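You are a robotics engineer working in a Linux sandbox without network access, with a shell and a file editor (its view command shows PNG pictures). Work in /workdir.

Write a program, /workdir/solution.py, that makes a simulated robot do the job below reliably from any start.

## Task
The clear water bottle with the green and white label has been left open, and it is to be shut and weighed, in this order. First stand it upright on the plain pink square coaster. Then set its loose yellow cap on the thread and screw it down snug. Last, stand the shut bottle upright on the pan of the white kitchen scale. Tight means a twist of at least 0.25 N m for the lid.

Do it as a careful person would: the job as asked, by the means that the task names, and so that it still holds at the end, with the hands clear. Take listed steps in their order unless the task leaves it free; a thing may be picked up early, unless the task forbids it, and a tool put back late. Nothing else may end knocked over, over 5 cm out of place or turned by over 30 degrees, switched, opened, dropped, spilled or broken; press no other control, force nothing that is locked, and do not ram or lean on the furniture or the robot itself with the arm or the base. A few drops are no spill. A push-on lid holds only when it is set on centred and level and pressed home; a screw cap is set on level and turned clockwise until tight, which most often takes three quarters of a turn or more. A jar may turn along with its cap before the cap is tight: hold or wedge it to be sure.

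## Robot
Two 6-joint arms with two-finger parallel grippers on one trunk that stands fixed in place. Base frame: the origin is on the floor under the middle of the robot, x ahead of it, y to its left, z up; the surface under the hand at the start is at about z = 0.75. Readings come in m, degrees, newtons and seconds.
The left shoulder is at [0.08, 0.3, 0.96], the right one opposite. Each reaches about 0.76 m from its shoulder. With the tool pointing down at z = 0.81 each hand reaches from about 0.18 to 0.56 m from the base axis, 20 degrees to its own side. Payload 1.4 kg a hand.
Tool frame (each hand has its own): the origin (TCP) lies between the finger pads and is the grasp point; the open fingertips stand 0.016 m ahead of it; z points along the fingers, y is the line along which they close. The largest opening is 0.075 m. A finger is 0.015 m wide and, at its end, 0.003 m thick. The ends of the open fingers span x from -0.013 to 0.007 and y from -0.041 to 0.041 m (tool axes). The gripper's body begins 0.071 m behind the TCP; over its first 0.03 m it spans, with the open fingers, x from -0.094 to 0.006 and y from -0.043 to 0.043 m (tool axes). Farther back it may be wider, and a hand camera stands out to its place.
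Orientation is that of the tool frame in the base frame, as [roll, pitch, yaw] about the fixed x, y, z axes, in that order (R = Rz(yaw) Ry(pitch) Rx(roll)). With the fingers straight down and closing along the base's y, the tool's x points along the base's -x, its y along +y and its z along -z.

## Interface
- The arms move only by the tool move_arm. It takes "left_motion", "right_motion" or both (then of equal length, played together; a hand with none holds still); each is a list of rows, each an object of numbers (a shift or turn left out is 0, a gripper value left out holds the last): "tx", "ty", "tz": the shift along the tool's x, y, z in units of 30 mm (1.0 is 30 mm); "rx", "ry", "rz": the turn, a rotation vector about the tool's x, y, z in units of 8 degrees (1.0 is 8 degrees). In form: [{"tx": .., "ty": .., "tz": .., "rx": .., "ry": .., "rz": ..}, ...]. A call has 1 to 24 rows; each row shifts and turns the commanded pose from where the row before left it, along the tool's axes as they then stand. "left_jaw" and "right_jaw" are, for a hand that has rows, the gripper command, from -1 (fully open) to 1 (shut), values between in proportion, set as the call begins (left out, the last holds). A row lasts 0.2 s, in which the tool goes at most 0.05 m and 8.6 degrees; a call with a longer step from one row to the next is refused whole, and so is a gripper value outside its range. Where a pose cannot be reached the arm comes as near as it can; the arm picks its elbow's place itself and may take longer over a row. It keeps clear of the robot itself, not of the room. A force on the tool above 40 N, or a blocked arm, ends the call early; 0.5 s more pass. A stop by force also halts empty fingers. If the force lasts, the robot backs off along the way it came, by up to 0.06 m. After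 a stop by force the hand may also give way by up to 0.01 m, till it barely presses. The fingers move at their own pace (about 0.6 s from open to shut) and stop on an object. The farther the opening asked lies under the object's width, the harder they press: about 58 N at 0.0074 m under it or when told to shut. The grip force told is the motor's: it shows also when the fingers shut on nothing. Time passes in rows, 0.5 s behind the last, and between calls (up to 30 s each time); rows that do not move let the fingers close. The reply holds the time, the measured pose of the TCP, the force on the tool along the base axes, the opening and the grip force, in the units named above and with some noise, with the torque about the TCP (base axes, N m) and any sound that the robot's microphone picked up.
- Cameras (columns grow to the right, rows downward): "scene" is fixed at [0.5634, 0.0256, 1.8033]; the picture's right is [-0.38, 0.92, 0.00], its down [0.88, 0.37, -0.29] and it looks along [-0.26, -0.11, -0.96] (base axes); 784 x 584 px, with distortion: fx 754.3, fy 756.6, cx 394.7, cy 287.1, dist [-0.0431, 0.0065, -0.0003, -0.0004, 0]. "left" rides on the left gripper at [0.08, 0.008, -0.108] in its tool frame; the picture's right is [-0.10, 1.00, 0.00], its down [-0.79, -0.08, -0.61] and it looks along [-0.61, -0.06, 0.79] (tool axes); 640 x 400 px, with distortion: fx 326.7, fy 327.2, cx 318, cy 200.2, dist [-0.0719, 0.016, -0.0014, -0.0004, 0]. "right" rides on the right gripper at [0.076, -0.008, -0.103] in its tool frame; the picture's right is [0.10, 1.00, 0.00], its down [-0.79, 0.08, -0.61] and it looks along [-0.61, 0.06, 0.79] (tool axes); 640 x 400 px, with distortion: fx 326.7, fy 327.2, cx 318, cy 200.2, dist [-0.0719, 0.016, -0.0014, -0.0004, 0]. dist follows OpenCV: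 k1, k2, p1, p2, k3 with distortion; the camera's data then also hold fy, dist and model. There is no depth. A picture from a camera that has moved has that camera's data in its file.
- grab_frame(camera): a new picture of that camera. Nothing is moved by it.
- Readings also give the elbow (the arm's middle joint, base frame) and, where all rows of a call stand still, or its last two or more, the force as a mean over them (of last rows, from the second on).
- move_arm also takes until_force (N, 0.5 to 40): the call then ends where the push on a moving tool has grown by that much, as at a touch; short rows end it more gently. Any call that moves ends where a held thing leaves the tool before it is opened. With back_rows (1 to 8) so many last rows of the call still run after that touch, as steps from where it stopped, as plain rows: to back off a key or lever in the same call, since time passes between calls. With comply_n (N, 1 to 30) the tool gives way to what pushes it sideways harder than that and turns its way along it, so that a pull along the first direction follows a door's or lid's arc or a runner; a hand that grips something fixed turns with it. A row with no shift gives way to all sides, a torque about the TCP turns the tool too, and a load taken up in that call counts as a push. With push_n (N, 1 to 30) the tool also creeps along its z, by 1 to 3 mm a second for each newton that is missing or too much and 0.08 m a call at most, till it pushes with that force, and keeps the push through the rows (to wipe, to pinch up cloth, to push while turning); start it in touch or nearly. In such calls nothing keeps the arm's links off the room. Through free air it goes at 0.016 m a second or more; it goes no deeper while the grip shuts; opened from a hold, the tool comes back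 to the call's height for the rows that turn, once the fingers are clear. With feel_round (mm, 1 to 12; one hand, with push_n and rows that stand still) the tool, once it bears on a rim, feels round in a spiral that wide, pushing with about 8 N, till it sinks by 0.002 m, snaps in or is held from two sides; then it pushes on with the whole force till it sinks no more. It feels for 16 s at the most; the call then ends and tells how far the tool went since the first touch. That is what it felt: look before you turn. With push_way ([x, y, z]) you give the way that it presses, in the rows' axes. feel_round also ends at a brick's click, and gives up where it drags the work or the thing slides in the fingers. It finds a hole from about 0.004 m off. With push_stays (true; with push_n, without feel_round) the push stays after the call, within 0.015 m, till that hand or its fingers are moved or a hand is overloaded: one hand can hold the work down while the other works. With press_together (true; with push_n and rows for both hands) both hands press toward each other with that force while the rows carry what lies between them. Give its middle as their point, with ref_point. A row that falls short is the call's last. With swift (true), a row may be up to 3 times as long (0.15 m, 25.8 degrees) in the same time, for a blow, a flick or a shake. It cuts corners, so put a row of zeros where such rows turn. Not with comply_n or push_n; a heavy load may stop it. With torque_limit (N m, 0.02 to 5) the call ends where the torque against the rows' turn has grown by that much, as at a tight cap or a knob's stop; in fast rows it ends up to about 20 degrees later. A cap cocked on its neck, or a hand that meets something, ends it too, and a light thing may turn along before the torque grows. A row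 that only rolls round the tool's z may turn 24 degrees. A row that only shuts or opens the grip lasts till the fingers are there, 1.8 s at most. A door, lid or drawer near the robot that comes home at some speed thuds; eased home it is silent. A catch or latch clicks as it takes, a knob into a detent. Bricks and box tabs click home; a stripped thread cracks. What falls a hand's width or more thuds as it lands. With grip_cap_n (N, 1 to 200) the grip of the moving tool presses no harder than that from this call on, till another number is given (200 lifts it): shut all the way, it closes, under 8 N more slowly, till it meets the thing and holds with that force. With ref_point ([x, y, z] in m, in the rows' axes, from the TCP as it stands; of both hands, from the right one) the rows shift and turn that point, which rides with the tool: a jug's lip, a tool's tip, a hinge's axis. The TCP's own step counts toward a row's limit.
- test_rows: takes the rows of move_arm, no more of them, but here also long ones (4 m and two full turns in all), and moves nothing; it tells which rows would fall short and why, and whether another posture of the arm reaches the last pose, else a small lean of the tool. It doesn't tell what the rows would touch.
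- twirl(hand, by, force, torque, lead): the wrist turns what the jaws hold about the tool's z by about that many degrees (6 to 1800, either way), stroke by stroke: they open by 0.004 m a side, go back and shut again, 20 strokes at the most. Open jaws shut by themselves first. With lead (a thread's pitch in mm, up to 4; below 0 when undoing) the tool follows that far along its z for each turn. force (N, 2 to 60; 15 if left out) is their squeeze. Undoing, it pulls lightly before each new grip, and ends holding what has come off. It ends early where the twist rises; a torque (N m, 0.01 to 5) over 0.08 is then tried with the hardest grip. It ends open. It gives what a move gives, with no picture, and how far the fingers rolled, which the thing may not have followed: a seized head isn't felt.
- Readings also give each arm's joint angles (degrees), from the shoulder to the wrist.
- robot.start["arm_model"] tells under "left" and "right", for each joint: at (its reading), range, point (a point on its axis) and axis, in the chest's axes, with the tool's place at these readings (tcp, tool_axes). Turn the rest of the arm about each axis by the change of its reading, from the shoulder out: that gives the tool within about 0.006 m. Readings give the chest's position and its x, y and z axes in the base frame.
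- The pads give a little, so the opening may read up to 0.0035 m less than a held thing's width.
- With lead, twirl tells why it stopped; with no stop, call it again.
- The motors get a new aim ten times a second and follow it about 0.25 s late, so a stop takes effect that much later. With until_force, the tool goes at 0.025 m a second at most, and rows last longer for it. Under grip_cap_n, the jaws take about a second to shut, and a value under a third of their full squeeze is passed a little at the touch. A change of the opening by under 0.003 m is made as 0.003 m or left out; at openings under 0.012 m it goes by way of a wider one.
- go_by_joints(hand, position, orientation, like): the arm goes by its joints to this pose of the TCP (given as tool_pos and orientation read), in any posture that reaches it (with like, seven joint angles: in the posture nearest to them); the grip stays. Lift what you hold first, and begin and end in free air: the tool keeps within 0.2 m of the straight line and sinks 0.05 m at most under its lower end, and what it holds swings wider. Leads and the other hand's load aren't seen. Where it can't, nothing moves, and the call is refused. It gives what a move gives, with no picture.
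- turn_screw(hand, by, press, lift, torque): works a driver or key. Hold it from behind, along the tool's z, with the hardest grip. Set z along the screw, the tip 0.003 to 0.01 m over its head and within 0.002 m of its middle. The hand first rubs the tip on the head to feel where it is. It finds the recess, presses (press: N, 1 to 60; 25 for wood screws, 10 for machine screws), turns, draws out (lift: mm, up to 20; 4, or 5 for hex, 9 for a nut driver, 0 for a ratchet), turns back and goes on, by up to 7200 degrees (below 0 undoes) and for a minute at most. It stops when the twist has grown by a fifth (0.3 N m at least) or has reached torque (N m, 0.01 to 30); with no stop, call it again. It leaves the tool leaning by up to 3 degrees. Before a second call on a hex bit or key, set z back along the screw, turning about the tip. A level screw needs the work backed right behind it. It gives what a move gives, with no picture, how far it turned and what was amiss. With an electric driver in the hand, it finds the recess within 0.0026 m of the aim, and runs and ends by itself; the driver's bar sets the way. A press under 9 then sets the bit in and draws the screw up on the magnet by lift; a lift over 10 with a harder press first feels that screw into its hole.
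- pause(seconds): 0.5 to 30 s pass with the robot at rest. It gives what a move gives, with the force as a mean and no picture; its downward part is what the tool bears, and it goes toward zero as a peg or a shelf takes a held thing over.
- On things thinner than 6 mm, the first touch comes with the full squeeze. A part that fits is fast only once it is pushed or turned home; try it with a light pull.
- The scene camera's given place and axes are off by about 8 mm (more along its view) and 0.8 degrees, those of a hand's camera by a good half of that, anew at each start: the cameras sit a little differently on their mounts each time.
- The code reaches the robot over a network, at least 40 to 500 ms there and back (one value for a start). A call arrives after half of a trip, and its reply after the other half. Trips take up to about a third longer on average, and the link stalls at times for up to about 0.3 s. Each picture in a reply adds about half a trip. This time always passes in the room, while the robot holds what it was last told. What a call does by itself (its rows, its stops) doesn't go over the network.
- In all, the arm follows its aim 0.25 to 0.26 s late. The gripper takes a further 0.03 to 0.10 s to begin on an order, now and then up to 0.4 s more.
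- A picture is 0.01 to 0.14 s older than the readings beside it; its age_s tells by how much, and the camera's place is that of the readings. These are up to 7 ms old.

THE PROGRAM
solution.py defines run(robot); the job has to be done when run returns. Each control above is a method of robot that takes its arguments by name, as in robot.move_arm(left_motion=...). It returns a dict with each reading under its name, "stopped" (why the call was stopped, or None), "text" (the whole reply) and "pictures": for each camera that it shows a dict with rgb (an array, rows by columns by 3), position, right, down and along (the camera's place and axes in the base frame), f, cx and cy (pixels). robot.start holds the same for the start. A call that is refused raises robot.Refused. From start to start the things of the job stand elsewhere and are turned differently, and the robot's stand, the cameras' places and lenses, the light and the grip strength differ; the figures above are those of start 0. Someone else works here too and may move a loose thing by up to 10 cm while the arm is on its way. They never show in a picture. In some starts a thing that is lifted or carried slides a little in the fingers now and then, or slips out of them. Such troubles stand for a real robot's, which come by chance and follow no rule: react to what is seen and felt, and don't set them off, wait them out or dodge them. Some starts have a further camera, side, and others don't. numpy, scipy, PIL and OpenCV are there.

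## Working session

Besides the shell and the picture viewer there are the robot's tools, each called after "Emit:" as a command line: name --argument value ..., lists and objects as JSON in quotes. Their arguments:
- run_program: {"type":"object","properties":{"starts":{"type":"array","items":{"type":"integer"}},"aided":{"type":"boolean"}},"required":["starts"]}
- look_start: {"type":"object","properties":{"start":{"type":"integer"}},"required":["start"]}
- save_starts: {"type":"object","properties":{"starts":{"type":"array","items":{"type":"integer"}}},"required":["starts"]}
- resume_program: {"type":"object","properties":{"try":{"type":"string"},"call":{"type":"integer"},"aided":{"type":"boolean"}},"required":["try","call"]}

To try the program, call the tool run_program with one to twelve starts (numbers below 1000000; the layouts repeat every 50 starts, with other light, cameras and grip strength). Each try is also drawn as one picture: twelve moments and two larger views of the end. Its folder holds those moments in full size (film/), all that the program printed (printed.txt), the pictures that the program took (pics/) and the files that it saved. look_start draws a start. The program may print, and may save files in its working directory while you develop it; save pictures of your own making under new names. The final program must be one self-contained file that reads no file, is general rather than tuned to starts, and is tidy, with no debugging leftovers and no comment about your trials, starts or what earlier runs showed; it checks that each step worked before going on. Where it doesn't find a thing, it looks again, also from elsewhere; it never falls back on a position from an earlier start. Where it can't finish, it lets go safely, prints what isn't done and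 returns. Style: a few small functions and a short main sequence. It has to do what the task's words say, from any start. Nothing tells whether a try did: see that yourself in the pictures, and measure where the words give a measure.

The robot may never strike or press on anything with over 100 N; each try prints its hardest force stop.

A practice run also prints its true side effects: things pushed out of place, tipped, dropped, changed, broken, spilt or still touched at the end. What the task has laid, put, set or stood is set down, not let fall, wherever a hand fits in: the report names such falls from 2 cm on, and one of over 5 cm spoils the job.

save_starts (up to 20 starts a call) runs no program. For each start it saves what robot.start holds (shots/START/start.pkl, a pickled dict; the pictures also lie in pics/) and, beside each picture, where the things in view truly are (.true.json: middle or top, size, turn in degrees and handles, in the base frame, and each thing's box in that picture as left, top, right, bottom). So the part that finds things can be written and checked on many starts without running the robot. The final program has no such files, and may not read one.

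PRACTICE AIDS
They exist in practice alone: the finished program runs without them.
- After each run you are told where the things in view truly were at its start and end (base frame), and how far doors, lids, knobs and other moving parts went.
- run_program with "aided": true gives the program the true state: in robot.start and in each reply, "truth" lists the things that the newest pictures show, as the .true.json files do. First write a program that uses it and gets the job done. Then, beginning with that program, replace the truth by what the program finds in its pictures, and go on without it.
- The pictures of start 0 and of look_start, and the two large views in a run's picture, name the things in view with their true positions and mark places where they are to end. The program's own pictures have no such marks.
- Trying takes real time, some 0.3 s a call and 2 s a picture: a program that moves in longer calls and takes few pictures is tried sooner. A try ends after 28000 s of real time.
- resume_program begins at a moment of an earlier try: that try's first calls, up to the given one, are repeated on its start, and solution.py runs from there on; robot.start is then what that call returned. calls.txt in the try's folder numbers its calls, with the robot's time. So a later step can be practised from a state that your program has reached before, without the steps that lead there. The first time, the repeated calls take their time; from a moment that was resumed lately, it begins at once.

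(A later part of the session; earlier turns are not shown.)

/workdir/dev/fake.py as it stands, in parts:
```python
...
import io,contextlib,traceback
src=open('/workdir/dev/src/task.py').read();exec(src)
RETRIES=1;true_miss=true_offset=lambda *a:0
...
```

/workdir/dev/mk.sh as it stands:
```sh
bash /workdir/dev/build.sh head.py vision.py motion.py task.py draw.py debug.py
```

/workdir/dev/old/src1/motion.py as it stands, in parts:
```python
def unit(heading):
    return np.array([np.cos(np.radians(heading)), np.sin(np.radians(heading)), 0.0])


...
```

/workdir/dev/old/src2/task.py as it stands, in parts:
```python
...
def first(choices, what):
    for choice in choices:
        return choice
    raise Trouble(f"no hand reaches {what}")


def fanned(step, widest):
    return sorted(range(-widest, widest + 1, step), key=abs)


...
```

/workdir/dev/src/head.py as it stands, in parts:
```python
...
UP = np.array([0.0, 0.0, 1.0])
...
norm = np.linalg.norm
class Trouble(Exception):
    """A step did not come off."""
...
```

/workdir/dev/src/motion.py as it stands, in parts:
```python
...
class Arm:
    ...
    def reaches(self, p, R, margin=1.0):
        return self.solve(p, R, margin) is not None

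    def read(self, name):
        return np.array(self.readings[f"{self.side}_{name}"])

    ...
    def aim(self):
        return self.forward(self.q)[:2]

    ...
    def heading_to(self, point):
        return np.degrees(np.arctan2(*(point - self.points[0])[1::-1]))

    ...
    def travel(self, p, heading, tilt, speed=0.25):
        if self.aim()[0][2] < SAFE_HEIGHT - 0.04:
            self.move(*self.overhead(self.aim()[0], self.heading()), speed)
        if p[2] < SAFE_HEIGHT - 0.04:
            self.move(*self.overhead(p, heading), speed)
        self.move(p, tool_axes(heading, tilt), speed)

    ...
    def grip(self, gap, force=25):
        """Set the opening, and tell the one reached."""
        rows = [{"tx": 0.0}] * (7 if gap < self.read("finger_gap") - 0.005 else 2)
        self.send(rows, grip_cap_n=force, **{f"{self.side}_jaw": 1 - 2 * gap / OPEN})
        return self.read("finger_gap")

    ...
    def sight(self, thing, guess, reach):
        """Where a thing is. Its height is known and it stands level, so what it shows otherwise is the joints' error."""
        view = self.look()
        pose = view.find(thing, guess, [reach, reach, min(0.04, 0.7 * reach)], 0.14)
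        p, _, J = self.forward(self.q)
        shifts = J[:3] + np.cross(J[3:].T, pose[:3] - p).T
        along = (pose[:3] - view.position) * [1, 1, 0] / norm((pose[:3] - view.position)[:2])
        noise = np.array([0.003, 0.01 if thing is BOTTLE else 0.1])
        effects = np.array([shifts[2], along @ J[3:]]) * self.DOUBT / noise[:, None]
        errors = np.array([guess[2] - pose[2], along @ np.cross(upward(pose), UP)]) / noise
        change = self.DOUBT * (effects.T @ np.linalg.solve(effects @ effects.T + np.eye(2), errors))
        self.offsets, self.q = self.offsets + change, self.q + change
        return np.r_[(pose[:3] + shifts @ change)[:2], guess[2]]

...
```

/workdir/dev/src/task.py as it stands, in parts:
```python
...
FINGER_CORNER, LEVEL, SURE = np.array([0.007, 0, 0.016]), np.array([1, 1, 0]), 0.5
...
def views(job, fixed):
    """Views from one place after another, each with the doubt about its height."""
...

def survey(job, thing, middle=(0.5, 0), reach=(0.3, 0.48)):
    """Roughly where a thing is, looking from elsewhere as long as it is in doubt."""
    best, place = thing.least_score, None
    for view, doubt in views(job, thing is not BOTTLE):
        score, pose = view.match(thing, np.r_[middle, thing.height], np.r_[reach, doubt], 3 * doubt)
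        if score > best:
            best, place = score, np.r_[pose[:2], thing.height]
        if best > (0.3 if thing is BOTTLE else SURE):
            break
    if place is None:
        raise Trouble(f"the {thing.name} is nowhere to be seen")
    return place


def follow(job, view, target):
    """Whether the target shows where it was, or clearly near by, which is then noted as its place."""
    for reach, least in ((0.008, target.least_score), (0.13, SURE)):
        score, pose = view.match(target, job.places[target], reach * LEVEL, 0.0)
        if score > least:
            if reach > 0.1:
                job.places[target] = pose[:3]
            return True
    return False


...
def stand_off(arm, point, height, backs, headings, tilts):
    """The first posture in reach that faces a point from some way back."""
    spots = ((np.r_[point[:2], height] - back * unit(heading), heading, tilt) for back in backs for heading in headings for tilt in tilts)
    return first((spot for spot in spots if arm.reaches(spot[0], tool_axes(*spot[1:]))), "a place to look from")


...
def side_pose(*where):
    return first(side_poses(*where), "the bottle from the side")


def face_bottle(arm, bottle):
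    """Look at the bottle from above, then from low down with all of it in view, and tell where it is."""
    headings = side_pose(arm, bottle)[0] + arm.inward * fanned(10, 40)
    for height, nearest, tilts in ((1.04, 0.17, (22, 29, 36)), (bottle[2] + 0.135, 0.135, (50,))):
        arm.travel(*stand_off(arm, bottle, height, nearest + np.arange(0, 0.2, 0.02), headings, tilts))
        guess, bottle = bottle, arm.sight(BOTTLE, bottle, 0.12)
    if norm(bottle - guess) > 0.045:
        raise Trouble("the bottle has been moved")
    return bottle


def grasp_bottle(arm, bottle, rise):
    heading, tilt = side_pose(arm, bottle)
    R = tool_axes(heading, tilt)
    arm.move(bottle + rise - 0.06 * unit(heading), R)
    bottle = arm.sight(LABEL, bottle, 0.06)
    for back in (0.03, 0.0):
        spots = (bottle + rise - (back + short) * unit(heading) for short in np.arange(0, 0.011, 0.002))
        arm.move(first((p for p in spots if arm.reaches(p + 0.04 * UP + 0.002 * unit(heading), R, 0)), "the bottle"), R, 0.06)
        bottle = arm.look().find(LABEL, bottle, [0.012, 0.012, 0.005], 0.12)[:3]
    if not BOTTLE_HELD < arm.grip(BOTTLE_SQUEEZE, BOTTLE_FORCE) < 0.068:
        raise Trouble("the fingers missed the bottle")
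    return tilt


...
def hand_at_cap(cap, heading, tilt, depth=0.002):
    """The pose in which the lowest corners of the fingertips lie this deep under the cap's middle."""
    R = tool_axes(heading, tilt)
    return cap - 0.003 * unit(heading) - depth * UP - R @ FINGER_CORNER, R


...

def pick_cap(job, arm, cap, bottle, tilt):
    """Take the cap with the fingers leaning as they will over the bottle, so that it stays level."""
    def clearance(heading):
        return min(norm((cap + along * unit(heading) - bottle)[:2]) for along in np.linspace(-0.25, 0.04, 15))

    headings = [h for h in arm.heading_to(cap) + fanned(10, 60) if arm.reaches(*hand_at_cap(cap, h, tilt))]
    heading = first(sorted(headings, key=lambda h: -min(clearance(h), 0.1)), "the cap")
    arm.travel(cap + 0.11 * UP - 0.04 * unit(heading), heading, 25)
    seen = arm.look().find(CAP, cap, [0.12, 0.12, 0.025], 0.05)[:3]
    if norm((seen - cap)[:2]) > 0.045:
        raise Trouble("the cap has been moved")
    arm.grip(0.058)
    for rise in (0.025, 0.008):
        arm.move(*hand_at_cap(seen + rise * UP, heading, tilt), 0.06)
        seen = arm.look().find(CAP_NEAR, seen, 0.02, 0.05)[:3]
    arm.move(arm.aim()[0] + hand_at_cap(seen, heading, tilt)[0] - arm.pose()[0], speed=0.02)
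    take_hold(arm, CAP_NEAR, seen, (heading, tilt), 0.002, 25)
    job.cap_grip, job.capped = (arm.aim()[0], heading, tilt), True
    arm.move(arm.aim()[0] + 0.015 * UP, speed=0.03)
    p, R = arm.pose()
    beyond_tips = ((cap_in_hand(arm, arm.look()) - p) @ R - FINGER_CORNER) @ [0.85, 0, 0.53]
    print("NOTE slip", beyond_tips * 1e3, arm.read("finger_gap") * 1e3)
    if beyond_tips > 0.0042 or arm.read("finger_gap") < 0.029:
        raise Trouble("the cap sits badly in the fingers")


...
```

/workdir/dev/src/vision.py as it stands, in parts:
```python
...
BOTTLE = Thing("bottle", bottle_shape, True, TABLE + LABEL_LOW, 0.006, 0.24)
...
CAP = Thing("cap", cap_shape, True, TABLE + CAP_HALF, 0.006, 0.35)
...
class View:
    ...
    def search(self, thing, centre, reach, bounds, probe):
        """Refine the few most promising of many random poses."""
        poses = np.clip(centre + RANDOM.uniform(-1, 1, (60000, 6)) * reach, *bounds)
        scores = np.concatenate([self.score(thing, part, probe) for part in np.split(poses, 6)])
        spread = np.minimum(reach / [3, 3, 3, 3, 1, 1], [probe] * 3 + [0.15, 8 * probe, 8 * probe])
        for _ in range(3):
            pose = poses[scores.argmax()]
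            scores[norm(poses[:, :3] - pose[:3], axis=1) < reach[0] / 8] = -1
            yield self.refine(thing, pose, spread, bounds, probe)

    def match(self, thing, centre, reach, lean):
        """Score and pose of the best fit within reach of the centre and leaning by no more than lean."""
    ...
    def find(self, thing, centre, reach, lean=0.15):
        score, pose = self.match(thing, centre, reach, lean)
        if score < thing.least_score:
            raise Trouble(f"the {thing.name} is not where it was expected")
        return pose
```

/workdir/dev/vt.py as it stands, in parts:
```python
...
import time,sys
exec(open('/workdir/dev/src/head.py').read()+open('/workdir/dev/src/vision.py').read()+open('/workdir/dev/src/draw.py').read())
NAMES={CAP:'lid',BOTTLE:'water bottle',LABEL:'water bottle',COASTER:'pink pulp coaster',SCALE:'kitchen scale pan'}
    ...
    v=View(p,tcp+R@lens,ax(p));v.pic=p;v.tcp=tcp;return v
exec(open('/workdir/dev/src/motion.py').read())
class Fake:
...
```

```bash
cd /workdir/dev; python3 - <<'EOF'
p='src/task.py';t=open(p).read()
a=t.index("def survey");b=t.index("def follow")
t=t[:a]+'''def survey(job, thing, middle=(0.5, 0), reach=(0.3, 0.48)):
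    """Roughly where a thing is, looking from elsewhere till one view shows it clearly or two agree."""
    sightings = {}
    for view, doubt in views(job, thing is not BOTTLE):
        score, pose = view.match(thing, np.r_[middle, thing.height], np.r_[reach, doubt], 3 * doubt)
        place = np.r_[pose[:2], thing.height]
        if score > thing.least_score:
            agreeing = [earlier for earlier in sightings.values() if norm(earlier - place) < 0.08]
            if agreeing or score > (0.3 if thing is BOTTLE else SURE):
                return (agreeing + [place])[0]
            sightings[score] = place
    if not sightings:
        raise Trouble(f"the {thing.name} is nowhere to be seen")
    return sightings[max(sightings)]


'''+t[b:]
a=t.index("def face_bottle");b=t.index("def grasp_bottle")
t=t[:a]+'''def face_bottle(arm, bottle):
    """Look at the bottle from above, then from low down till all of it is in view, and tell where it is."""
    for look in range(4):
        height, nearest, tilts = (bottle[2] + 0.135, 0.135, (50,)) if look else (1.04, 0.17, (22, 29, 36))
        headings = side_pose(arm, bottle)[0] + arm.inward * fanned(10, 40)
        arm.travel(*stand_off(arm, bottle, height, nearest + np.arange(0, 0.2, 0.02), headings, tilts))
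        expected, bottle = bottle - arm.aim()[0], arm.sight(BOTTLE, bottle, 0.12)
        if norm(bottle - arm.aim()[0] - expected) < 0.017 * look:
            return bottle
    raise Trouble("the bottle's place stays in doubt")


'''+t[b:]
a=t.index("def pick_cap");b=t.index("    arm.grip(0.058)")
t=t[:a]+'''def hover_over_cap(arm, cap, bottle, tilt):
    """Bring the hand over the cap from a side that is clear of the bottle, and tell the cap's place and the heading."""
    def clearance(heading):
        return min(0.1, *(norm((cap + along * unit(heading) - bottle)[:2]) for along in np.linspace(-0.25, 0.04, 15)))

    for _ in range(4):
        headings = [h for h in arm.heading_to(cap) + fanned(10, 60) if arm.reaches(*hand_at_cap(cap, h, tilt))]
        heading = first(sorted(headings, key=clearance, reverse=True), "the cap")
        arm.travel(cap + 0.11 * UP - 0.04 * unit(heading), heading, 25)
        seen = arm.look().find(CAP, cap, [0.12, 0.12, 0.03], 0.05)[:3]
        if norm((seen - cap)[:2]) < 0.04:
            return seen, heading
        cap = np.r_[seen[:2], cap[2]]
    raise Trouble("the cap's place stays in doubt")


def pick_cap(job, arm, cap, bottle, tilt):
    """Take the cap with the fingers leaning as they will over the bottle, so that it stays level."""
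    seen, heading = hover_over_cap(arm, cap, bottle, tilt)
'''+t[b:]
open(p,'w').write(t)
p='src/vision.py';t=open(p).read()
t=t.replace("        for _ in range(3):\n            pose = poses[scores.argmax()]","        for _ in range(7):\n            pose = poses[scores.argmax()]")
open(p,'w').write(t)
p='src/motion.py';t=open(p).read()
t=t.replace("min(0.04, 0.7 * reach)], 0.14)","min(0.05, 0.7 * reach)], 0.16)")
open(p,'w').write(t)
EOF
cat fake.py; bash mk.sh; python3 fake.py 0.015 2>&1 | tail -5
```

```text
"""Kinematic dry run over the layouts: vision returns the truth, the arms follow exactly."""
import sys;sys.path.insert(0,'/workdir/dev')
from vt import *
import io,contextlib,traceback
src=open('/workdir/dev/src/task.py').read();exec(src)
RETRIES=1;true_miss=true_offset=lambda *a:0
def dry(n,jit):
    T=start_truth(n);rb=Fake(n);job=Job(rb);rng=np.random.default_rng(n+int(jit*1e4))
    J=lambda:np.r_[rng.uniform(-1,1,2)*jit,0]
    W=dict(b=np.r_[T['water bottle']['centre'][:2],BOTTLE.height]+J(),cap=np.array(T['lid']['centre'])+J(),held=None,n=0)
    P={COASTER:np.r_[T['pink pulp coaster']['centre'][:2],COASTER.height]+J(),SCALE:np.r_[T['kitchen scale pan']['top'][:2],SCALE.height]+J()}
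    def send(s,rows,**o):
        if W['held']: W['b']=W['held'].aim()[0]-LABEL_TO_GRIP
    Arm.send=send;Arm.pose=lambda s:s.aim()
    Arm.park=lambda s:s.travel(np.array([0.26,-0.5*s.inward,1.04]),-10*s.inward,27)
    def grip(s,gap,force=25):
        side=s.aim()[1][2,2]>-.45
        if side: W['held']=None if gap>.06 else s
        return .061 if side and gap<.06 else gap or .031
    Arm.grip=grip;Arm.sight=lambda s,t,g,r:g
    def read(s,n): W["n"]+=1;return .031 if n=="finger_gap" else np.array([0,0,(W["n"]>12)*1.])
    Arm.read=read
    class V:
        def find(s,t,c,r,l=0): return np.r_[c,0,0,0]
        def match(s,t,c,r,l=0): return 0,0
    Arm.look=lambda s:V()
    G=globals();G['fixed_view']=lambda *a:V();G['check_cap']=lambda j:0;G['follow']=lambda *a:True
    G['survey']=lambda job,t,*a:W['cap'] if t is CAP else P[t]
    G['bottle_from_above']=lambda j,v,g,r:W['b'];G['label_in_hand']=lambda a:W['b']
    def c2r(arm,w,b,neck):
        p,R=arm.aim();return neck-(p+R@[.007,0,.016]+.003*unit(arm.heading())+.002*UP)
    G['cap_to_ring']=c2r
    try:
        with contextlib.redirect_stdout(io.StringIO()):
            job.left.park();job.right.park();work(job)
    except Exception as e: return f"{n} {e} "+'>'.join(f.name for f in traceback.extract_tb(e.__traceback__)[1:])+f" b{W['b'][:2]*100} cap{W['cap'][:2]*100}"
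if __name__=='__main__':
    from multiprocessing import Pool
    with Pool(2) as Q:
        for jit in map(float,sys.argv[1:]): print('jitter',jit);print('\n'.join(r for r in Q.starmap(dry,[(n,jit) for n in range(40)]) if r))
jitter 0.015
```

Emit:
run_program --starts '[38,39,82,78,63,72,56,52,75,77]' --aided true

```text
start 38: the program ran to its end; ended at 376 s after 229 calls; force stops 0; side effects: none; picture: runs/035_start38/film.png
truly, at the start (base frame, m): water bottle middle [0.456, 0.006, 0.856], turned 127.0 degrees; pink pulp coaster middle [0.518, 0.148, 0.751], turned -146.0 degrees; kitchen scale pan top [0.498, -0.21, 0.768], turned -90.0 degrees; kitchen scale tare button middle [0.394, -0.265, 0.769], slid to -0.0 (shut 0.0, open 0.002); lid middle [0.48, 0.26, 0.756], turned -90.0 degrees; kitchen scale middle [0.48, -0.21, 0.759], turned -90.0 degrees; pink cards in an open sleeve middle [0.42, -0.5, 0.751], turned -90.0 degrees; rough cream art board middle [0.655, 0.31, 0.751], turned -88.0 degrees; sponge middle [0.65, 0.165, 0.766]; blank art board middle [0.66, 0.46, 0.751], turned -92.0 degrees; blue wave gift box lid middle [0.64, -0.54, 0.779], turned -88.0 degrees; blue wave gift box middle [0.64, -0.54, 0.77], turned -88.0 degrees; blank art board middle [0.66, 0.61, 0.751], turned -87.0 degrees
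truly, at the end (base frame, m): water bottle middle [0.496, -0.206, 0.874], turned 120.0 degrees; pink pulp coaster middle [0.518, 0.148, 0.751], turned -145.0 degrees; kitchen scale pan top [0.498, -0.21, 0.768], turned -90.0 degrees; pink cards in an open sleeve middle [0.42, -0.5, 0.751], turned -90.0 degrees; lid middle [0.496, -0.206, 0.978], turned -24.0 degrees; kitchen scale tare button middle [0.394, -0.265, 0.769], slid to -0.0 (shut 0.0, open 0.002); blue wave gift box lid middle [0.64, -0.54, 0.779], turned -88.0 degrees; kitchen scale middle [0.48, -0.21, 0.759], turned -90.0 degrees
truly, parts that move: kitchen scale tare button slides from 0 (shut) to 2 (open) mm: -0 at the start, -0 to -0 on the way, -0 at the end; middle bench drawer slides from 0 (shut) to 360 (open) mm: 0 at the start, 0 to 0 on the way, 0 at the end
2  0.2] gap 60.3 tz 0.02 [('wat', 0.876, 1, 120.0), ('lid', 0.98, 1, -24.0)]
     r t365 lag [-0.4  0.5  0.2] [ 0.  -0.   0.1] gap 75.0 tz -0.01 [('wat', 0.874, 0, 120.0), ('lid', 0.978, 0, -24.0)]
101 sc follow scale 0.72 d[0.  0.1 0. ] lean[0. 0.] err[18.5 -9.7  0. ] tilt None
102 sc bottle_from_above cap 0.67 d[-4.7  4.4 -0. ] lean[0. 0.] err[15.7 -9.4 -2. ] tilt 0
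MISS [ 4.7 -4.4] [ 2. -4.]
                                                                                                                                                                                                                                                                                                                                                                                                                                                                                                                                                                                                                                                                                                                                                                                                                                                                                                                                                                                                                                                                                                                                                                                                                                                                                                                                                                                                                                                                                                                                                                                                                                                                                                                                                                                                                                                                                                                                                                                                                                                                                                                                                                                    .

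start 39: the program ran to its end; ended at 298 s after 200 calls; force stops 0; side effects: none; picture: runs/035_start39/film.png
truly, at the start (base frame, m): water bottle middle [0.51, 0.08, 0.856], turned 100.0 degrees; pink pulp coaster middle [0.505, 0.197, 0.751], turned -141.0 degrees; kitchen scale pan top [0.548, -0.098, 0.768], turned -90.0 degrees; kitchen scale tare button middle [0.444, -0.153, 0.769], slid to -0.0 (shut 0.0, open 0.002); lid middle [0.53, 0.372, 0.756], turned -90.0 degrees; pink cards in an open sleeve middle [0.47, -0.45, 0.751], turned -90.0 degrees; kitchen scale middle [0.53, -0.098, 0.759], turned -90.0 degrees; right bench drawer middle [0.578, -0.264, 0.63], slid to 0.0 (shut 0.0, open 0.36); middle bench drawer middle [0.578, 0.351, 0.63], slid to 0.0 (shut 0.0, open 0.36); sponge middle [0.7, 0.215, 0.766]; rough cream art board middle [0.705, 0.36, 0.751], turned -88.0 degrees; blue wave gift box lid middle [0.69, -0.49, 0.779], turned -88.0 degrees; blue wave gift box middle [0.69, -0.49, 0.77], turned -88.0 degrees; blank art board middle [0.71, 0.51, 0.751], turned -92.0 degrees
truly, at the end (base frame, m): water bottle middle [0.543, -0.094, 0.874], turned 79.0 degrees; pink pulp coaster middle [0.504, 0.198, 0.751], turned -141.0 degrees; kitchen scale pan top [0.548, -0.098, 0.768], turned -90.0 degrees; pink cards in an open sleeve middle [0.47, -0.45, 0.751], turned -90.0 degrees
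truly, parts that move: kitchen scale tare button slides from 0 (shut) to 2 (open) mm: -0 at the start, -0 to -0 on the way, -0 at the end; right bench drawer slides from 0 (shut) to 360 (open) mm: 0 at the start, 0 to 0 on the way, 0 at the end; middle bench drawer slides from 0 (shut) to 360 (open) mm: 0 at the start, 0 to 0 on the way, 0 at the end
0.3] gap 60.0 tz -0.03 [('wat', 0.878, 1, 79.0), ('lid', 0.981, 1, -35.0)]
     r t288 lag [-1.6 -0.3 -0.6] [-0.   0.3  0.4] gap 75.2 tz -0.06 [('wat', 0.874, 0, 79.0), ('lid', 0.978, 0, -35.0)]
 86 sc follow scale 0.69 d[-0.   0.1  0. ] lean[0. 0.] err[ 9.4 10.3  0. ] tilt None
 87 sc bottle_from_above cap 0.48 d[-4.6  2.  -0. ] lean[0. 0.] err[ 9.8  8.2 -2. ] tilt 0
MISS [ 4.6 -2. ] [ 5. -4.]
                                                                                                                                                                                                                                                                                                                                                                                                                                                                                                                                                                                                                                                                                                                                                                                                                                                                                                                                                                                                                                                                                                                                                                                                                                                                                                                                                                                                                                                                                                                                                                                                                                                                                                                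                                                                                                                                                                                                                                                                                                                                                                                                                                                                    .

start 82: the program ran to its end; ended at 429 s after 207 calls; force stops 0; side effects: none; picture: runs/035_start82/film.png
truly, at the start (base frame, m): water bottle middle [0.607, -0.215, 0.856], turned 168.0 degrees; pink pulp coaster middle [0.471, -0.142, 0.751], turned -130.0 degrees; kitchen scale pan top [0.548, -0.371, 0.768], turned -90.0 degrees; kitchen scale tare button middle [0.444, -0.426, 0.769], slid to -0.0 (shut 0.0, open 0.002); kitchen scale middle [0.53, -0.371, 0.759], turned -90.0 degrees; lid middle [0.53, 0.099, 0.756], turned -90.0 degrees; pink cards in an open sleeve middle [0.47, -0.55, 0.751], turned -90.0 degrees; middle bench drawer middle [0.578, 0.251, 0.63], slid to 0.0 (shut 0.0, open 0.36); right bench drawer middle [0.578, -0.364, 0.63], slid to 0.0 (shut 0.0, open 0.36); rough cream art board middle [0.705, 0.26, 0.751], turned -88.0 degrees; blank art board middle [0.71, 0.41, 0.751], turned -92.0 degrees; sponge middle [0.7, 0.115, 0.766]; blue wave gift box lid middle [0.69, -0.59, 0.779], turned -88.0 degrees; blank art board middle [0.71, 0.56, 0.751], turned -87.0 degrees; blue wave gift box middle [0.69, -0.59, 0.77], turned -88.0 degrees
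truly, at the end (base frame, m): water bottle middle [0.549, -0.37, 0.874], turned 152.0 degrees; pink pulp coaster middle [0.471, -0.142, 0.751], turned -131.0 degrees; kitchen scale pan top [0.548, -0.371, 0.768], turned -90.0 degrees; lid middle [0.549, -0.37, 0.978], turned -35.0 degrees; kitchen scale tare button middle [0.444, -0.426, 0.769], slid to -0.0 (shut 0.0, open 0.002); pink cards in an open sleeve middle [0.47, -0.55, 0.751], turned -90.0 degrees; kitchen scale middle [0.53, -0.371, 0.759], turned -90.0 degrees
truly, parts that move: kitchen scale tare button slides from 0 (shut) to 2 (open) mm: -0 at the start, -0 to -0 on the way, -0 at the end; middle bench drawer slides from 0 (shut) to 360 (open) mm: 0 at the start, 0 to 0 on the way, 0 at the end; right bench drawer slides from 0 (shut) to 360 (open) mm: 0 at the start, 0 to 0 on the way, 0 at the end; sealer arm turns from -28 (shut) to 0 (open) degrees: -28 at the start, -28 to -28 on the way, -28 at the end; sealer timer dial turns from -60 (shut) to 60 (open) degrees: -60 at the start, -60 to -60 on the way, -60 at the end
 -0.3] gap 59.2 tz 0.02 [('wat', 0.875, 1, 151.0), ('lid', 0.978, 1, -36.0)]
     r t416 lag [-1.2  0.1 -1.9] [0.1 0.3 0.5] gap 74.9 tz -0.03 [('wat', 0.874, 0, 152.0), ('lid', 0.978, 0, -35.0)]
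 94 sc follow scale 0.73 d[ 0. -0.  0.] lean[0. 0.] err[  1.3 -19.9   0. ] tilt None
 95 sc bottle_from_above cap 0.69 d[ 0.6  3.9 -0. ] lean[0. 0.] err[  1. -17.  -2.] tilt 0
MISS [-0.6 -3.9] [-1. -1.]
                                                                                                                                                                                                                                                                                                                                                                                                                                                                                                                                                                                                                                                                                                                                                                                                                                                                                                                                                                                                                                                                                                                                                                                                                                                                                                                                                                                                                                                                                                                                                                                                                                                                                                                                                                                                                                                                                                                                                                                                                                                                                                                                                                                    .

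start 78: the program ran to its end; ended at 452 s after 243 calls; force stops 0; side effects: none; picture: runs/035_start78/film.png
truly, at the start (base frame, m): water bottle middle [0.661, -0.077, 0.856], turned 119.0 degrees; pink pulp coaster middle [0.508, -0.011, 0.751], turned -122.0 degrees; kitchen scale pan top [0.558, -0.3, 0.768], turned -90.0 degrees; kitchen scale tare button middle [0.454, -0.355, 0.769], slid to -0.0 (shut 0.0, open 0.002); kitchen scale middle [0.54, -0.3, 0.759], turned -90.0 degrees; lid middle [0.54, 0.17, 0.756], turned -90.0 degrees; pink cards in an open sleeve middle [0.42, -0.55, 0.751], turned -90.0 degrees; rough cream art board middle [0.655, 0.26, 0.751], turned -88.0 degrees; blank art board middle [0.66, 0.41, 0.751], turned -92.0 degrees; sponge middle [0.65, 0.115, 0.766]; blue wave gift box lid middle [0.64, -0.59, 0.779], turned -88.0 degrees; blank art board middle [0.66, 0.56, 0.751], turned -87.0 degrees; blue wave gift box middle [0.64, -0.59, 0.77], turned -88.0 degrees
truly, at the end (base frame, m): water bottle middle [0.558, -0.296, 0.874], turned 101.0 degrees; pink pulp coaster middle [0.508, -0.011, 0.751], turned -122.0 degrees; kitchen scale pan top [0.558, -0.3, 0.768], turned -90.0 degrees; pink cards in an open sleeve middle [0.42, -0.55, 0.751], turned -90.0 degrees; kitchen scale tare button middle [0.454, -0.355, 0.769], slid to -0.0 (shut 0.0, open 0.002); lid middle [0.558, -0.296, 0.978], turned -37.0 degrees; kitchen scale middle [0.54, -0.3, 0.759], turned -90.0 degrees
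truly, parts that move: kitchen scale tare button slides from 0 (shut) to 2 (open) mm: -0 at the start, -0 to -0 on the way, -0 at the end; sealer arm turns from -28 (shut) to 0 (open) degrees: -28 at the start, -28 to -28 on the way, -28 at the end
.2 -0.2] gap 59.3 tz -0.04 [('wat', 0.875, 1, 100.0), ('lid', 0.978, 1, -37.0)]
     r t439 lag [-0.4  0.2 -1.3] [0.2 0.2 0.4] gap 75.0 tz -0.01 [('wat', 0.874, 0, 101.0), ('lid', 0.978, 0, -37.0)]
100 sc follow scale 0.72 d[-0.  0.  0.] lean[0. 0.] err[-1.6 -2.   0. ] tilt None
101 sc bottle_from_above cap 0.64 d[-0.   2.5 -0. ] lean[0. 0.] err[-1.6 -3.5 -2. ] tilt 0
MISS [ 0.  -2.5] [ 0. -4.]
                                                                                                                                                                                                                                                                                                                                                                                                                                                                                                                                                                                                                                                                                                                                                                                                                                                                                                                                                                                                                                                                                                                                                                                                                                                                                                                                                                                                                                                                                                                                                                                                                                                                                                                                                                                                                        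                                                                                                                                                                                                                                                                                                                                                            .

start 63: the program ran to its end; ended at 341 s after 230 calls; force stops 0; side effects: none; picture: runs/035_start63/film.png
truly, at the start (base frame, m): water bottle middle [0.464, -0.01, 0.856], turned -56.0 degrees; pink pulp coaster middle [0.342, -0.055, 0.751], turned 149.0 degrees; kitchen scale pan top [0.4, -0.3, 0.768], turned -90.0 degrees; kitchen scale middle [0.382, -0.3, 0.759], turned -90.0 degrees; kitchen scale tare button middle [0.296, -0.355, 0.769], slid to -0.0 (shut 0.0, open 0.002); lid middle [0.382, 0.17, 0.756], turned -90.0 degrees; rough cream art board middle [0.605, 0.26, 0.751], turned -88.0 degrees; middle bench drawer middle [0.478, 0.251, 0.63], slid to 0.0 (shut 0.0, open 0.36); blank art board middle [0.61, 0.41, 0.751], turned -92.0 degrees; right bench drawer middle [0.478, -0.364, 0.63], slid to 0.0 (shut 0.0, open 0.36); pink cards in an open sleeve middle [0.37, -0.55, 0.751], turned -90.0 degrees; sponge middle [0.6, 0.115, 0.766]; blank art board middle [0.61, 0.56, 0.751], turned -87.0 degrees; blue wave gift box lid middle [0.59, -0.59, 0.779], turned -88.0 degrees; blue wave gift box middle [0.59, -0.59, 0.77], turned -88.0 degrees; dish of rice paste middle [0.78, 0.29, 0.761], turned -90.0 degrees
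truly, at the end (base frame, m): water bottle middle [0.385, -0.291, 0.874], turned -64.0 degrees; pink pulp coaster middle [0.342, -0.055, 0.751], turned 149.0 degrees; kitchen scale pan top [0.4, -0.3, 0.768], turned -90.0 degrees; lid middle [0.385, -0.291, 0.978], turned -18.0 degrees; pink cards in an open sleeve middle [0.37, -0.55, 0.751], turned -90.0 degrees; kitchen scale tare button middle [0.296, -0.355, 0.769], slid to -0.0 (shut 0.0, open 0.002); kitchen scale middle [0.382, -0.3, 0.759], turned -90.0 degrees; blue wave gift box lid middle [0.59, -0.59, 0.779], turned -88.0 degrees; blue wave gift box middle [0.59, -0.59, 0.77], turned -88.0 degrees
truly, parts that move: kitchen scale tare button slides from 0 (shut) to 2 (open) mm: -0 at the start, -0 to -0 on the way, -0 at the end; middle bench drawer slides from 0 (shut) to 360 (open) mm: 0 at the start, 0 to 0 on the way, 0 at the end; right bench drawer slides from 0 (shut) to 360 (open) mm: 0 at the start, 0 to 0 on the way, 0 at the end
.5 0.2] gap 57.9 tz 0.02 [('wat', 0.88, 1, -64.0), ('lid', 0.984, 1, -18.0)]
     r t331 lag [-2.5  1.8 -0.2] [0.3 0.2 0.3] gap 74.7 tz -0.01 [('wat', 0.874, 0, -64.0), ('lid', 0.978, 0, -18.0)]
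 98 sc follow scale 0.69 d[0.5 0.6 0. ] lean[0. 0.] err[-7.5 -5.5  0. ] tilt None
 99 sc bottle_from_above cap 0.69 d[-14.    8.8  -0. ] lean[0. 0.] err[-7.1 -6.3 -2. ] tilt 0
MISS [14.  -8.8] [15. -9.]
                                                                                                                                                                                                                                                                                                                                                                                                                                                                                                                                                                                                                                                                                                                                                                                                                                                                                                                                                                                                                                                                                                                                                                                                                                                                                                                                                                                                                                                                                                                                                                                                                                                                                                                                                                                                                                                                                                                                                                                                                                                                                                                                                                                    .

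start 72: the program ran to its end; ended at 332 s after 211 calls; force stops 0; side effects: none; picture: runs/035_start72/film.png
truly, at the start (base frame, m): water bottle middle [0.579, 0.092, 0.856], turned -179.0 degrees; pink pulp coaster middle [0.41, 0.302, 0.751], turned 74.0 degrees; kitchen scale pan top [0.548, -0.132, 0.768], turned -90.0 degrees; kitchen scale tare button middle [0.444, -0.187, 0.769], slid to -0.0 (shut 0.0, open 0.002); lid middle [0.53, 0.338, 0.756], turned -90.0 degrees; kitchen scale middle [0.53, -0.132, 0.759], turned -90.0 degrees; pink cards in an open sleeve middle [0.47, -0.5, 0.751], turned -90.0 degrees; right bench drawer middle [0.578, -0.314, 0.63], slid to 0.0 (shut 0.0, open 0.36); middle bench drawer middle [0.578, 0.301, 0.63], slid to 0.0 (shut 0.0, open 0.36); rough cream art board middle [0.705, 0.31, 0.751], turned -88.0 degrees; sponge middle [0.7, 0.165, 0.766]; blank art board middle [0.71, 0.46, 0.751], turned -92.0 degrees; blue wave gift box lid middle [0.69, -0.54, 0.779], turned -88.0 degrees; blue wave gift box middle [0.69, -0.54, 0.77], turned -88.0 degrees
truly, at the end (base frame, m): water bottle middle [0.546, -0.131, 0.874], turned 160.0 degrees; pink pulp coaster middle [0.411, 0.302, 0.751], turned 74.0 degrees; kitchen scale pan top [0.548, -0.132, 0.768], turned -90.0 degrees; pink cards in an open sleeve middle [0.47, -0.5, 0.751], turned -90.0 degrees; kitchen scale tare button middle [0.444, -0.187, 0.769], slid to -0.0 (shut 0.0, open 0.002)
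truly, parts that move: kitchen scale tare button slides from 0 (shut) to 2 (open) mm: -0 at the start, -0 to -0 on the way, -0 at the end; right bench drawer slides from 0 (shut) to 360 (open) mm: 0 at the start, 0 to 0 on the way, 0 at the end; middle bench drawer slides from 0 (shut) to 360 (open) mm: 0 at the start, 0 to 0 on the way, 0 at the end
  0.4  0.2] gap 59.2 tz -0.02 [('wat', 0.88, 0, 160.0), ('lid', 0.984, 0, 4.0)]
     r t321 lag [-2.4  0.3 -0.3] [-0.4  0.4  0. ] gap 74.9 tz 0.05 [('wat', 0.874, 0, 160.0), ('lid', 0.978, 0, 3.0)]
101 sc follow scale 0.74 d[-0. -0.  0.] lean[0. 0.] err[24.4  2.3  0. ] tilt None
102 sc bottle_from_above cap 0.67 d[-5.1  0.6 -0. ] lean[0. 0.] err[21.3  1.9 -2. ] tilt 0
MISS [ 5.1 -0.6] [ 2. -1.]
                                                                                                                                                                                                                                                                                                                                                                                                                                                                                                                                                                                                                                                                                                                                                                                                                                                                                                                                                                                                                                                                                                                                                                                                                                                                                                                                                                                                                                                                                                                                                                                                                                                                                                                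                                                                                                                                                                                                                                                                                                                                                                                                                                                                    .

start 56: the program ran to its end; ended at 310 s after 205 calls; force stops 0; side effects: none; picture: runs/035_start56/film.png
truly, at the start (base frame, m): water bottle middle [0.769, -0.032, 0.856], turned -60.0 degrees; pink pulp coaster middle [0.468, 0.124, 0.751], turned -138.0 degrees; kitchen scale pan top [0.554, -0.25, 0.768], turned -90.0 degrees; kitchen scale tare button middle [0.45, -0.305, 0.769], slid to -0.0 (shut 0.0, open 0.002); kitchen scale middle [0.536, -0.25, 0.759], turned -90.0 degrees; lid middle [0.536, 0.22, 0.756], turned -90.0 degrees; pink cards in an open sleeve middle [0.42, -0.5, 0.751], turned -90.0 degrees; right bench drawer middle [0.528, -0.314, 0.63], slid to 0.0 (shut 0.0, open 0.36); middle bench drawer middle [0.528, 0.301, 0.63], slid to 0.0 (shut 0.0, open 0.36); rough cream art board middle [0.655, 0.31, 0.751], turned -88.0 degrees; sponge middle [0.65, 0.165, 0.766]; blank art board middle [0.66, 0.46, 0.751], turned -92.0 degrees; blue wave gift box lid middle [0.64, -0.54, 0.779], turned -88.0 degrees; blue wave gift box middle [0.64, -0.54, 0.77], turned -88.0 degrees; blank art board middle [0.66, 0.61, 0.751], turned -87.0 degrees
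truly, at the end (base frame, m): water bottle middle [0.535, -0.247, 0.874], turned -73.0 degrees; pink pulp coaster middle [0.468, 0.124, 0.751], turned -139.0 degrees; kitchen scale pan top [0.554, -0.25, 0.768], turned -90.0 degrees; pink cards in an open sleeve middle [0.42, -0.5, 0.751], turned -90.0 degrees; lid middle [0.535, -0.247, 0.978], turned -31.0 degrees; kitchen scale tare button middle [0.45, -0.305, 0.769], slid to -0.0 (shut 0.0, open 0.002)
truly, parts that move: kitchen scale tare button slides from 0 (shut) to 2 (open) mm: -0 at the start, -0 to -0 on the way, -0 at the end; right bench drawer slides from 0 (shut) to 360 (open) mm: 0 at the start, 0 to 0 on the way, 0 at the end; middle bench drawer slides from 0 (shut) to 360 (open) mm: 0 at the start, 0 to 0 on the way, 0 at the end; sealer arm turns from -28 (shut) to 0 (open) degrees: -28 at the start, -28 to -28 on the way, -28 at the end; water mister trigger turns from 0 (shut) to 20 (open) degrees: -0 at the start, -0 to -0 on the way, -0 at the end; sealer timer dial turns from -60 (shut) to 60 (open) degrees: -60 at the start, -60 to -60 on the way, -60 at the end
 59.4 tz -0.05 [('wat', 0.879, 1, -73.0), ('lid', 0.983, 1, -31.0)]
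     r t301 lag [-1.9  0.9 -0.9] [-0.2  0.1  0.4] gap 74.9 tz -0.03 [('wat', 0.874, 0, -73.0), ('lid', 0.978, 0, -31.0)]
 93 sc follow scale 0.57 d[0.9 0.9 0. ] lean[0. 0.] err[ 22.5 -14.6   0. ] tilt None
 94 sc bottle_from_above cap 0.64 d[-13.3   3.3  -0. ] lean[0. 0.] err[ 27.3 -15.2  -2. ] tilt 0
MISS [13.3 -3.3] [19. -3.]
                                                                                                                                                                                                                                                                                                                                                                                                                                                                                                                                                                                                                                                                                                                                                                                                                                                                                                                                                                                                                                                                                                                                                                                                                                                                                                                                                                                                                                                                                                                                                                                                                                                                                                                                                                                                                                                                                                                                                                                                                                                                                                                                                      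                              .

start 52: the program ran to its end; ended at 360 s after 198 calls; force stops 0; side effects: none; picture: runs/035_start52/film.png
truly, at the start (base frame, m): water bottle middle [0.651, -0.064, 0.856], turned 46.0 degrees; pink pulp coaster middle [0.439, 0.159, 0.751], turned -25.0 degrees; kitchen scale pan top [0.548, -0.304, 0.768], turned -90.0 degrees; kitchen scale tare button middle [0.444, -0.359, 0.769], slid to -0.0 (shut 0.0, open 0.002); kitchen scale middle [0.53, -0.304, 0.759], turned -90.0 degrees; lid middle [0.53, 0.166, 0.756], turned -90.0 degrees; pink cards in an open sleeve middle [0.47, -0.5, 0.751], turned -90.0 degrees; right bench drawer middle [0.578, -0.314, 0.63], slid to 0.0 (shut 0.0, open 0.36); middle bench drawer middle [0.578, 0.301, 0.63], slid to 0.0 (shut 0.0, open 0.36); rough cream art board middle [0.705, 0.31, 0.751], turned -88.0 degrees; sponge middle [0.7, 0.165, 0.766]; blank art board middle [0.71, 0.46, 0.751], turned -92.0 degrees; blue wave gift box lid middle [0.69, -0.54, 0.779], turned -88.0 degrees; blue wave gift box middle [0.69, -0.54, 0.77], turned -88.0 degrees
truly, at the end (base frame, m): water bottle middle [0.549, -0.301, 0.874], turned 23.0 degrees; pink pulp coaster middle [0.439, 0.159, 0.751], turned -25.0 degrees; kitchen scale pan top [0.548, -0.304, 0.768], turned -90.0 degrees; pink cards in an open sleeve middle [0.47, -0.5, 0.751], turned -90.0 degrees; lid middle [0.549, -0.301, 0.978], turned 26.0 degrees; kitchen scale tare button middle [0.444, -0.359, 0.769], slid to -0.0 (shut 0.0, open 0.002); kitchen scale middle [0.53, -0.304, 0.759], turned -90.0 degrees
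truly, parts that move: kitchen scale tare button slides from 0 (shut) to 2 (open) mm: -0 at the start, -0 to -0 on the way, -0 at the end; right bench drawer slides from 0 (shut) to 360 (open) mm: 0 at the start, 0 to 0 on the way, 0 at the end; middle bench drawer slides from 0 (shut) to 360 (open) mm: 0 at the start, 0 to 0 on the way, 0 at the end; sealer arm turns from -28 (shut) to 0 (open) degrees: -28 at the start, -28 to -28 on the way, -28 at the end
  0.1  0.3] gap 59.4 tz 0.04 [('wat', 0.875, 0, 23.0), ('lid', 0.978, 0, 26.0)]
     r t349 lag [-0.9  2.1 -1.5] [-0.1  0.3  0.4] gap 75.0 tz 0.06 [('wat', 0.874, 0, 23.0), ('lid', 0.978, 0, 26.0)]
 90 sc follow scale 0.70 d[-0.  0.  0.] lean[0. 0.] err[-6.1 -0.3  0. ] tilt None
 91 sc bottle_from_above cap 0.64 d[ 1.1  5.  -0. ] lean[0. 0.] err[-5.9  1.7 -2. ] tilt 0
MISS [-1.1 -5. ] [-1. -3.]
                                                                                                                                                                                                                                                                                                                                                                                                                                                                                                                                                                                                                                                                                                                                                                                                                                                                                                                                                                                                                                                                                                                                                                                                                                                                                                                                                                                                                                                                                                                                                                                                 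                                                                                                                                                                                                                                                                                                                                                                                                                                                                                                                                                                                   .

start 75: the program ran to its end; ended at 318 s after 198 calls; force stops 0; side effects: none; picture: runs/035_start75/film.png
truly, at the start (base frame, m): water bottle middle [0.589, -0.084, 0.856], turned 62.0 degrees; pink pulp coaster middle [0.546, 0.12, 0.751], turned -135.0 degrees; kitchen scale pan top [0.592, -0.25, 0.768], turned -90.0 degrees; kitchen scale tare button middle [0.488, -0.305, 0.769], slid to -0.0 (shut 0.0, open 0.002); kitchen scale middle [0.574, -0.25, 0.759], turned -90.0 degrees; lid middle [0.574, 0.22, 0.756], turned -90.0 degrees; pink cards in an open sleeve middle [0.47, -0.5, 0.751], turned -90.0 degrees; right bench drawer middle [0.578, -0.314, 0.63], slid to 0.0 (shut 0.0, open 0.36); middle bench drawer middle [0.578, 0.301, 0.63], slid to 0.0 (shut 0.0, open 0.36); rough cream art board middle [0.705, 0.31, 0.751], turned -88.0 degrees; sponge middle [0.7, 0.165, 0.766]; blank art board middle [0.71, 0.46, 0.751], turned -92.0 degrees; blue wave gift box lid middle [0.69, -0.54, 0.779], turned -88.0 degrees; blue wave gift box middle [0.69, -0.54, 0.77], turned -88.0 degrees
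truly, at the end (base frame, m): water bottle middle [0.591, -0.247, 0.874], turned 45.0 degrees; pink pulp coaster middle [0.546, 0.12, 0.751], turned -135.0 degrees; kitchen scale pan top [0.592, -0.25, 0.768], turned -90.0 degrees; pink cards in an open sleeve middle [0.47, -0.5, 0.751], turned -90.0 degrees; kitchen scale tare button middle [0.488, -0.305, 0.769], slid to -0.0 (shut 0.0, open 0.002); lid middle [0.591, -0.247, 0.978], turned -19.0 degrees
truly, parts that move: kitchen scale tare button slides from 0 (shut) to 2 (open) mm: -0 at the start, -0 to -0 on the way, -0 at the end; right bench drawer slides from 0 (shut) to 360 (open) mm: 0 at the start, 0 to 0 on the way, 0 at the end; middle bench drawer slides from 0 (shut) to 360 (open) mm: 0 at the start, 0 to 0 on the way, 0 at the end; sealer arm turns from -28 (shut) to 0 (open) degrees: -28 at the start, -28 to -28 on the way, -28 at the end
0.  0.  0.5] gap 59.3 tz 0.03 [('wat', 0.875, 0, 46.0), ('lid', 0.978, 0, -19.0)]
     r t308 lag [-0.8  2.  -1.1] [0.2 0.3 0.4] gap 75.0 tz 0.06 [('wat', 0.874, 0, 45.0), ('lid', 0.978, 0, -19.0)]
 93 sc follow scale 0.75 d[0.1 0.  0. ] lean[0. 0.] err[ 4.4 -6.5  0. ] tilt None
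 94 sc bottle_from_above cap 0.70 d[-2.4  4.  -0. ] lean[0. 0.] err[ 3.  -5.5 -2. ] tilt 0
MISS [ 2.4 -4. ] [ 1. -3.]
                                                                                                                                                                                                                                                                                                                                                                                                                                                                                                                                                                                                                                                                                                                                                                                                                                                                                                                                                                                                                                                                                                                                                                                                                                                                                                                                                                                                                                                                                                                                                                                                                                                                                                                                                                                                                                                                                                                                                                                                                                                                                                                                                                                    .

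start 77: the program ran to its end; ended at 336 s after 210 calls; force stops 0; side effects: none; picture: runs/035_start77/film.png
truly, at the start (base frame, m): water bottle middle [0.695, 0.004, 0.856], turned 146.0 degrees; pink pulp coaster middle [0.379, 0.275, 0.751], turned -112.0 degrees; kitchen scale pan top [0.498, -0.109, 0.768], turned -90.0 degrees; lid middle [0.48, 0.361, 0.756], turned -90.0 degrees; kitchen scale tare button middle [0.394, -0.164, 0.769], slid to -0.0 (shut 0.0, open 0.002); pink cards in an open sleeve middle [0.42, -0.5, 0.751], turned -90.0 degrees; kitchen scale middle [0.48, -0.109, 0.759], turned -90.0 degrees; rough cream art board middle [0.655, 0.31, 0.751], turned -88.0 degrees; sponge middle [0.65, 0.165, 0.766]; blank art board middle [0.66, 0.46, 0.751], turned -92.0 degrees; blue wave gift box lid middle [0.64, -0.54, 0.779], turned -88.0 degrees; blue wave gift box middle [0.64, -0.54, 0.77], turned -88.0 degrees; blank art board middle [0.66, 0.61, 0.751], turned -87.0 degrees
truly, at the end (base frame, m): water bottle middle [0.501, -0.121, 0.874], turned 141.0 degrees; pink pulp coaster middle [0.379, 0.275, 0.751], turned -112.0 degrees; kitchen scale pan top [0.498, -0.109, 0.768], turned -90.0 degrees; pink cards in an open sleeve middle [0.42, -0.5, 0.751], turned -90.0 degrees
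truly, parts that move: kitchen scale tare button slides from 0 (shut) to 2 (open) mm: -0 at the start, -0 to -0 on the way, -0 at the end; middle bench drawer slides from 0 (shut) to 360 (open) mm: 0 at the start, 0 to 0 on the way, 0 at the end
 0.3] gap 60.2 tz -0.03 [('wat', 0.879, 0, 141.0), ('lid', 0.982, 0, -19.0)]
     r t325 lag [-1.5 -0.   0. ] [-0.4  0.1  0.5] gap 75.0 tz -0.03 [('wat', 0.874, 0, 141.0), ('lid', 0.978, 0, -19.0)]
117 sc follow scale 0.64 d[0.1 0.  0. ] lean[0. 0.] err[ 9.3 -5.8  0. ] tilt None
118 sc bottle_from_above cap 0.46 d[ 0.9 -8.8 -0. ] lean[0. 0.] err[ 7.1 -2.7 -2. ] tilt 0
MISS [-0.9  8.8] [-3. 12.]
                                                                                                                                                                                                                                                                                                                                                                                                                                                                                                                                                                                                                                                                                                                                                                                                                                                                                                                                                                                                                                                                                                                                                                                                                                                                                                                                                                                                                                                                                                                                                                                                                                                                                                                                                                                                                           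                                                                                                                                                                                                                                                                                                                                                         .
```

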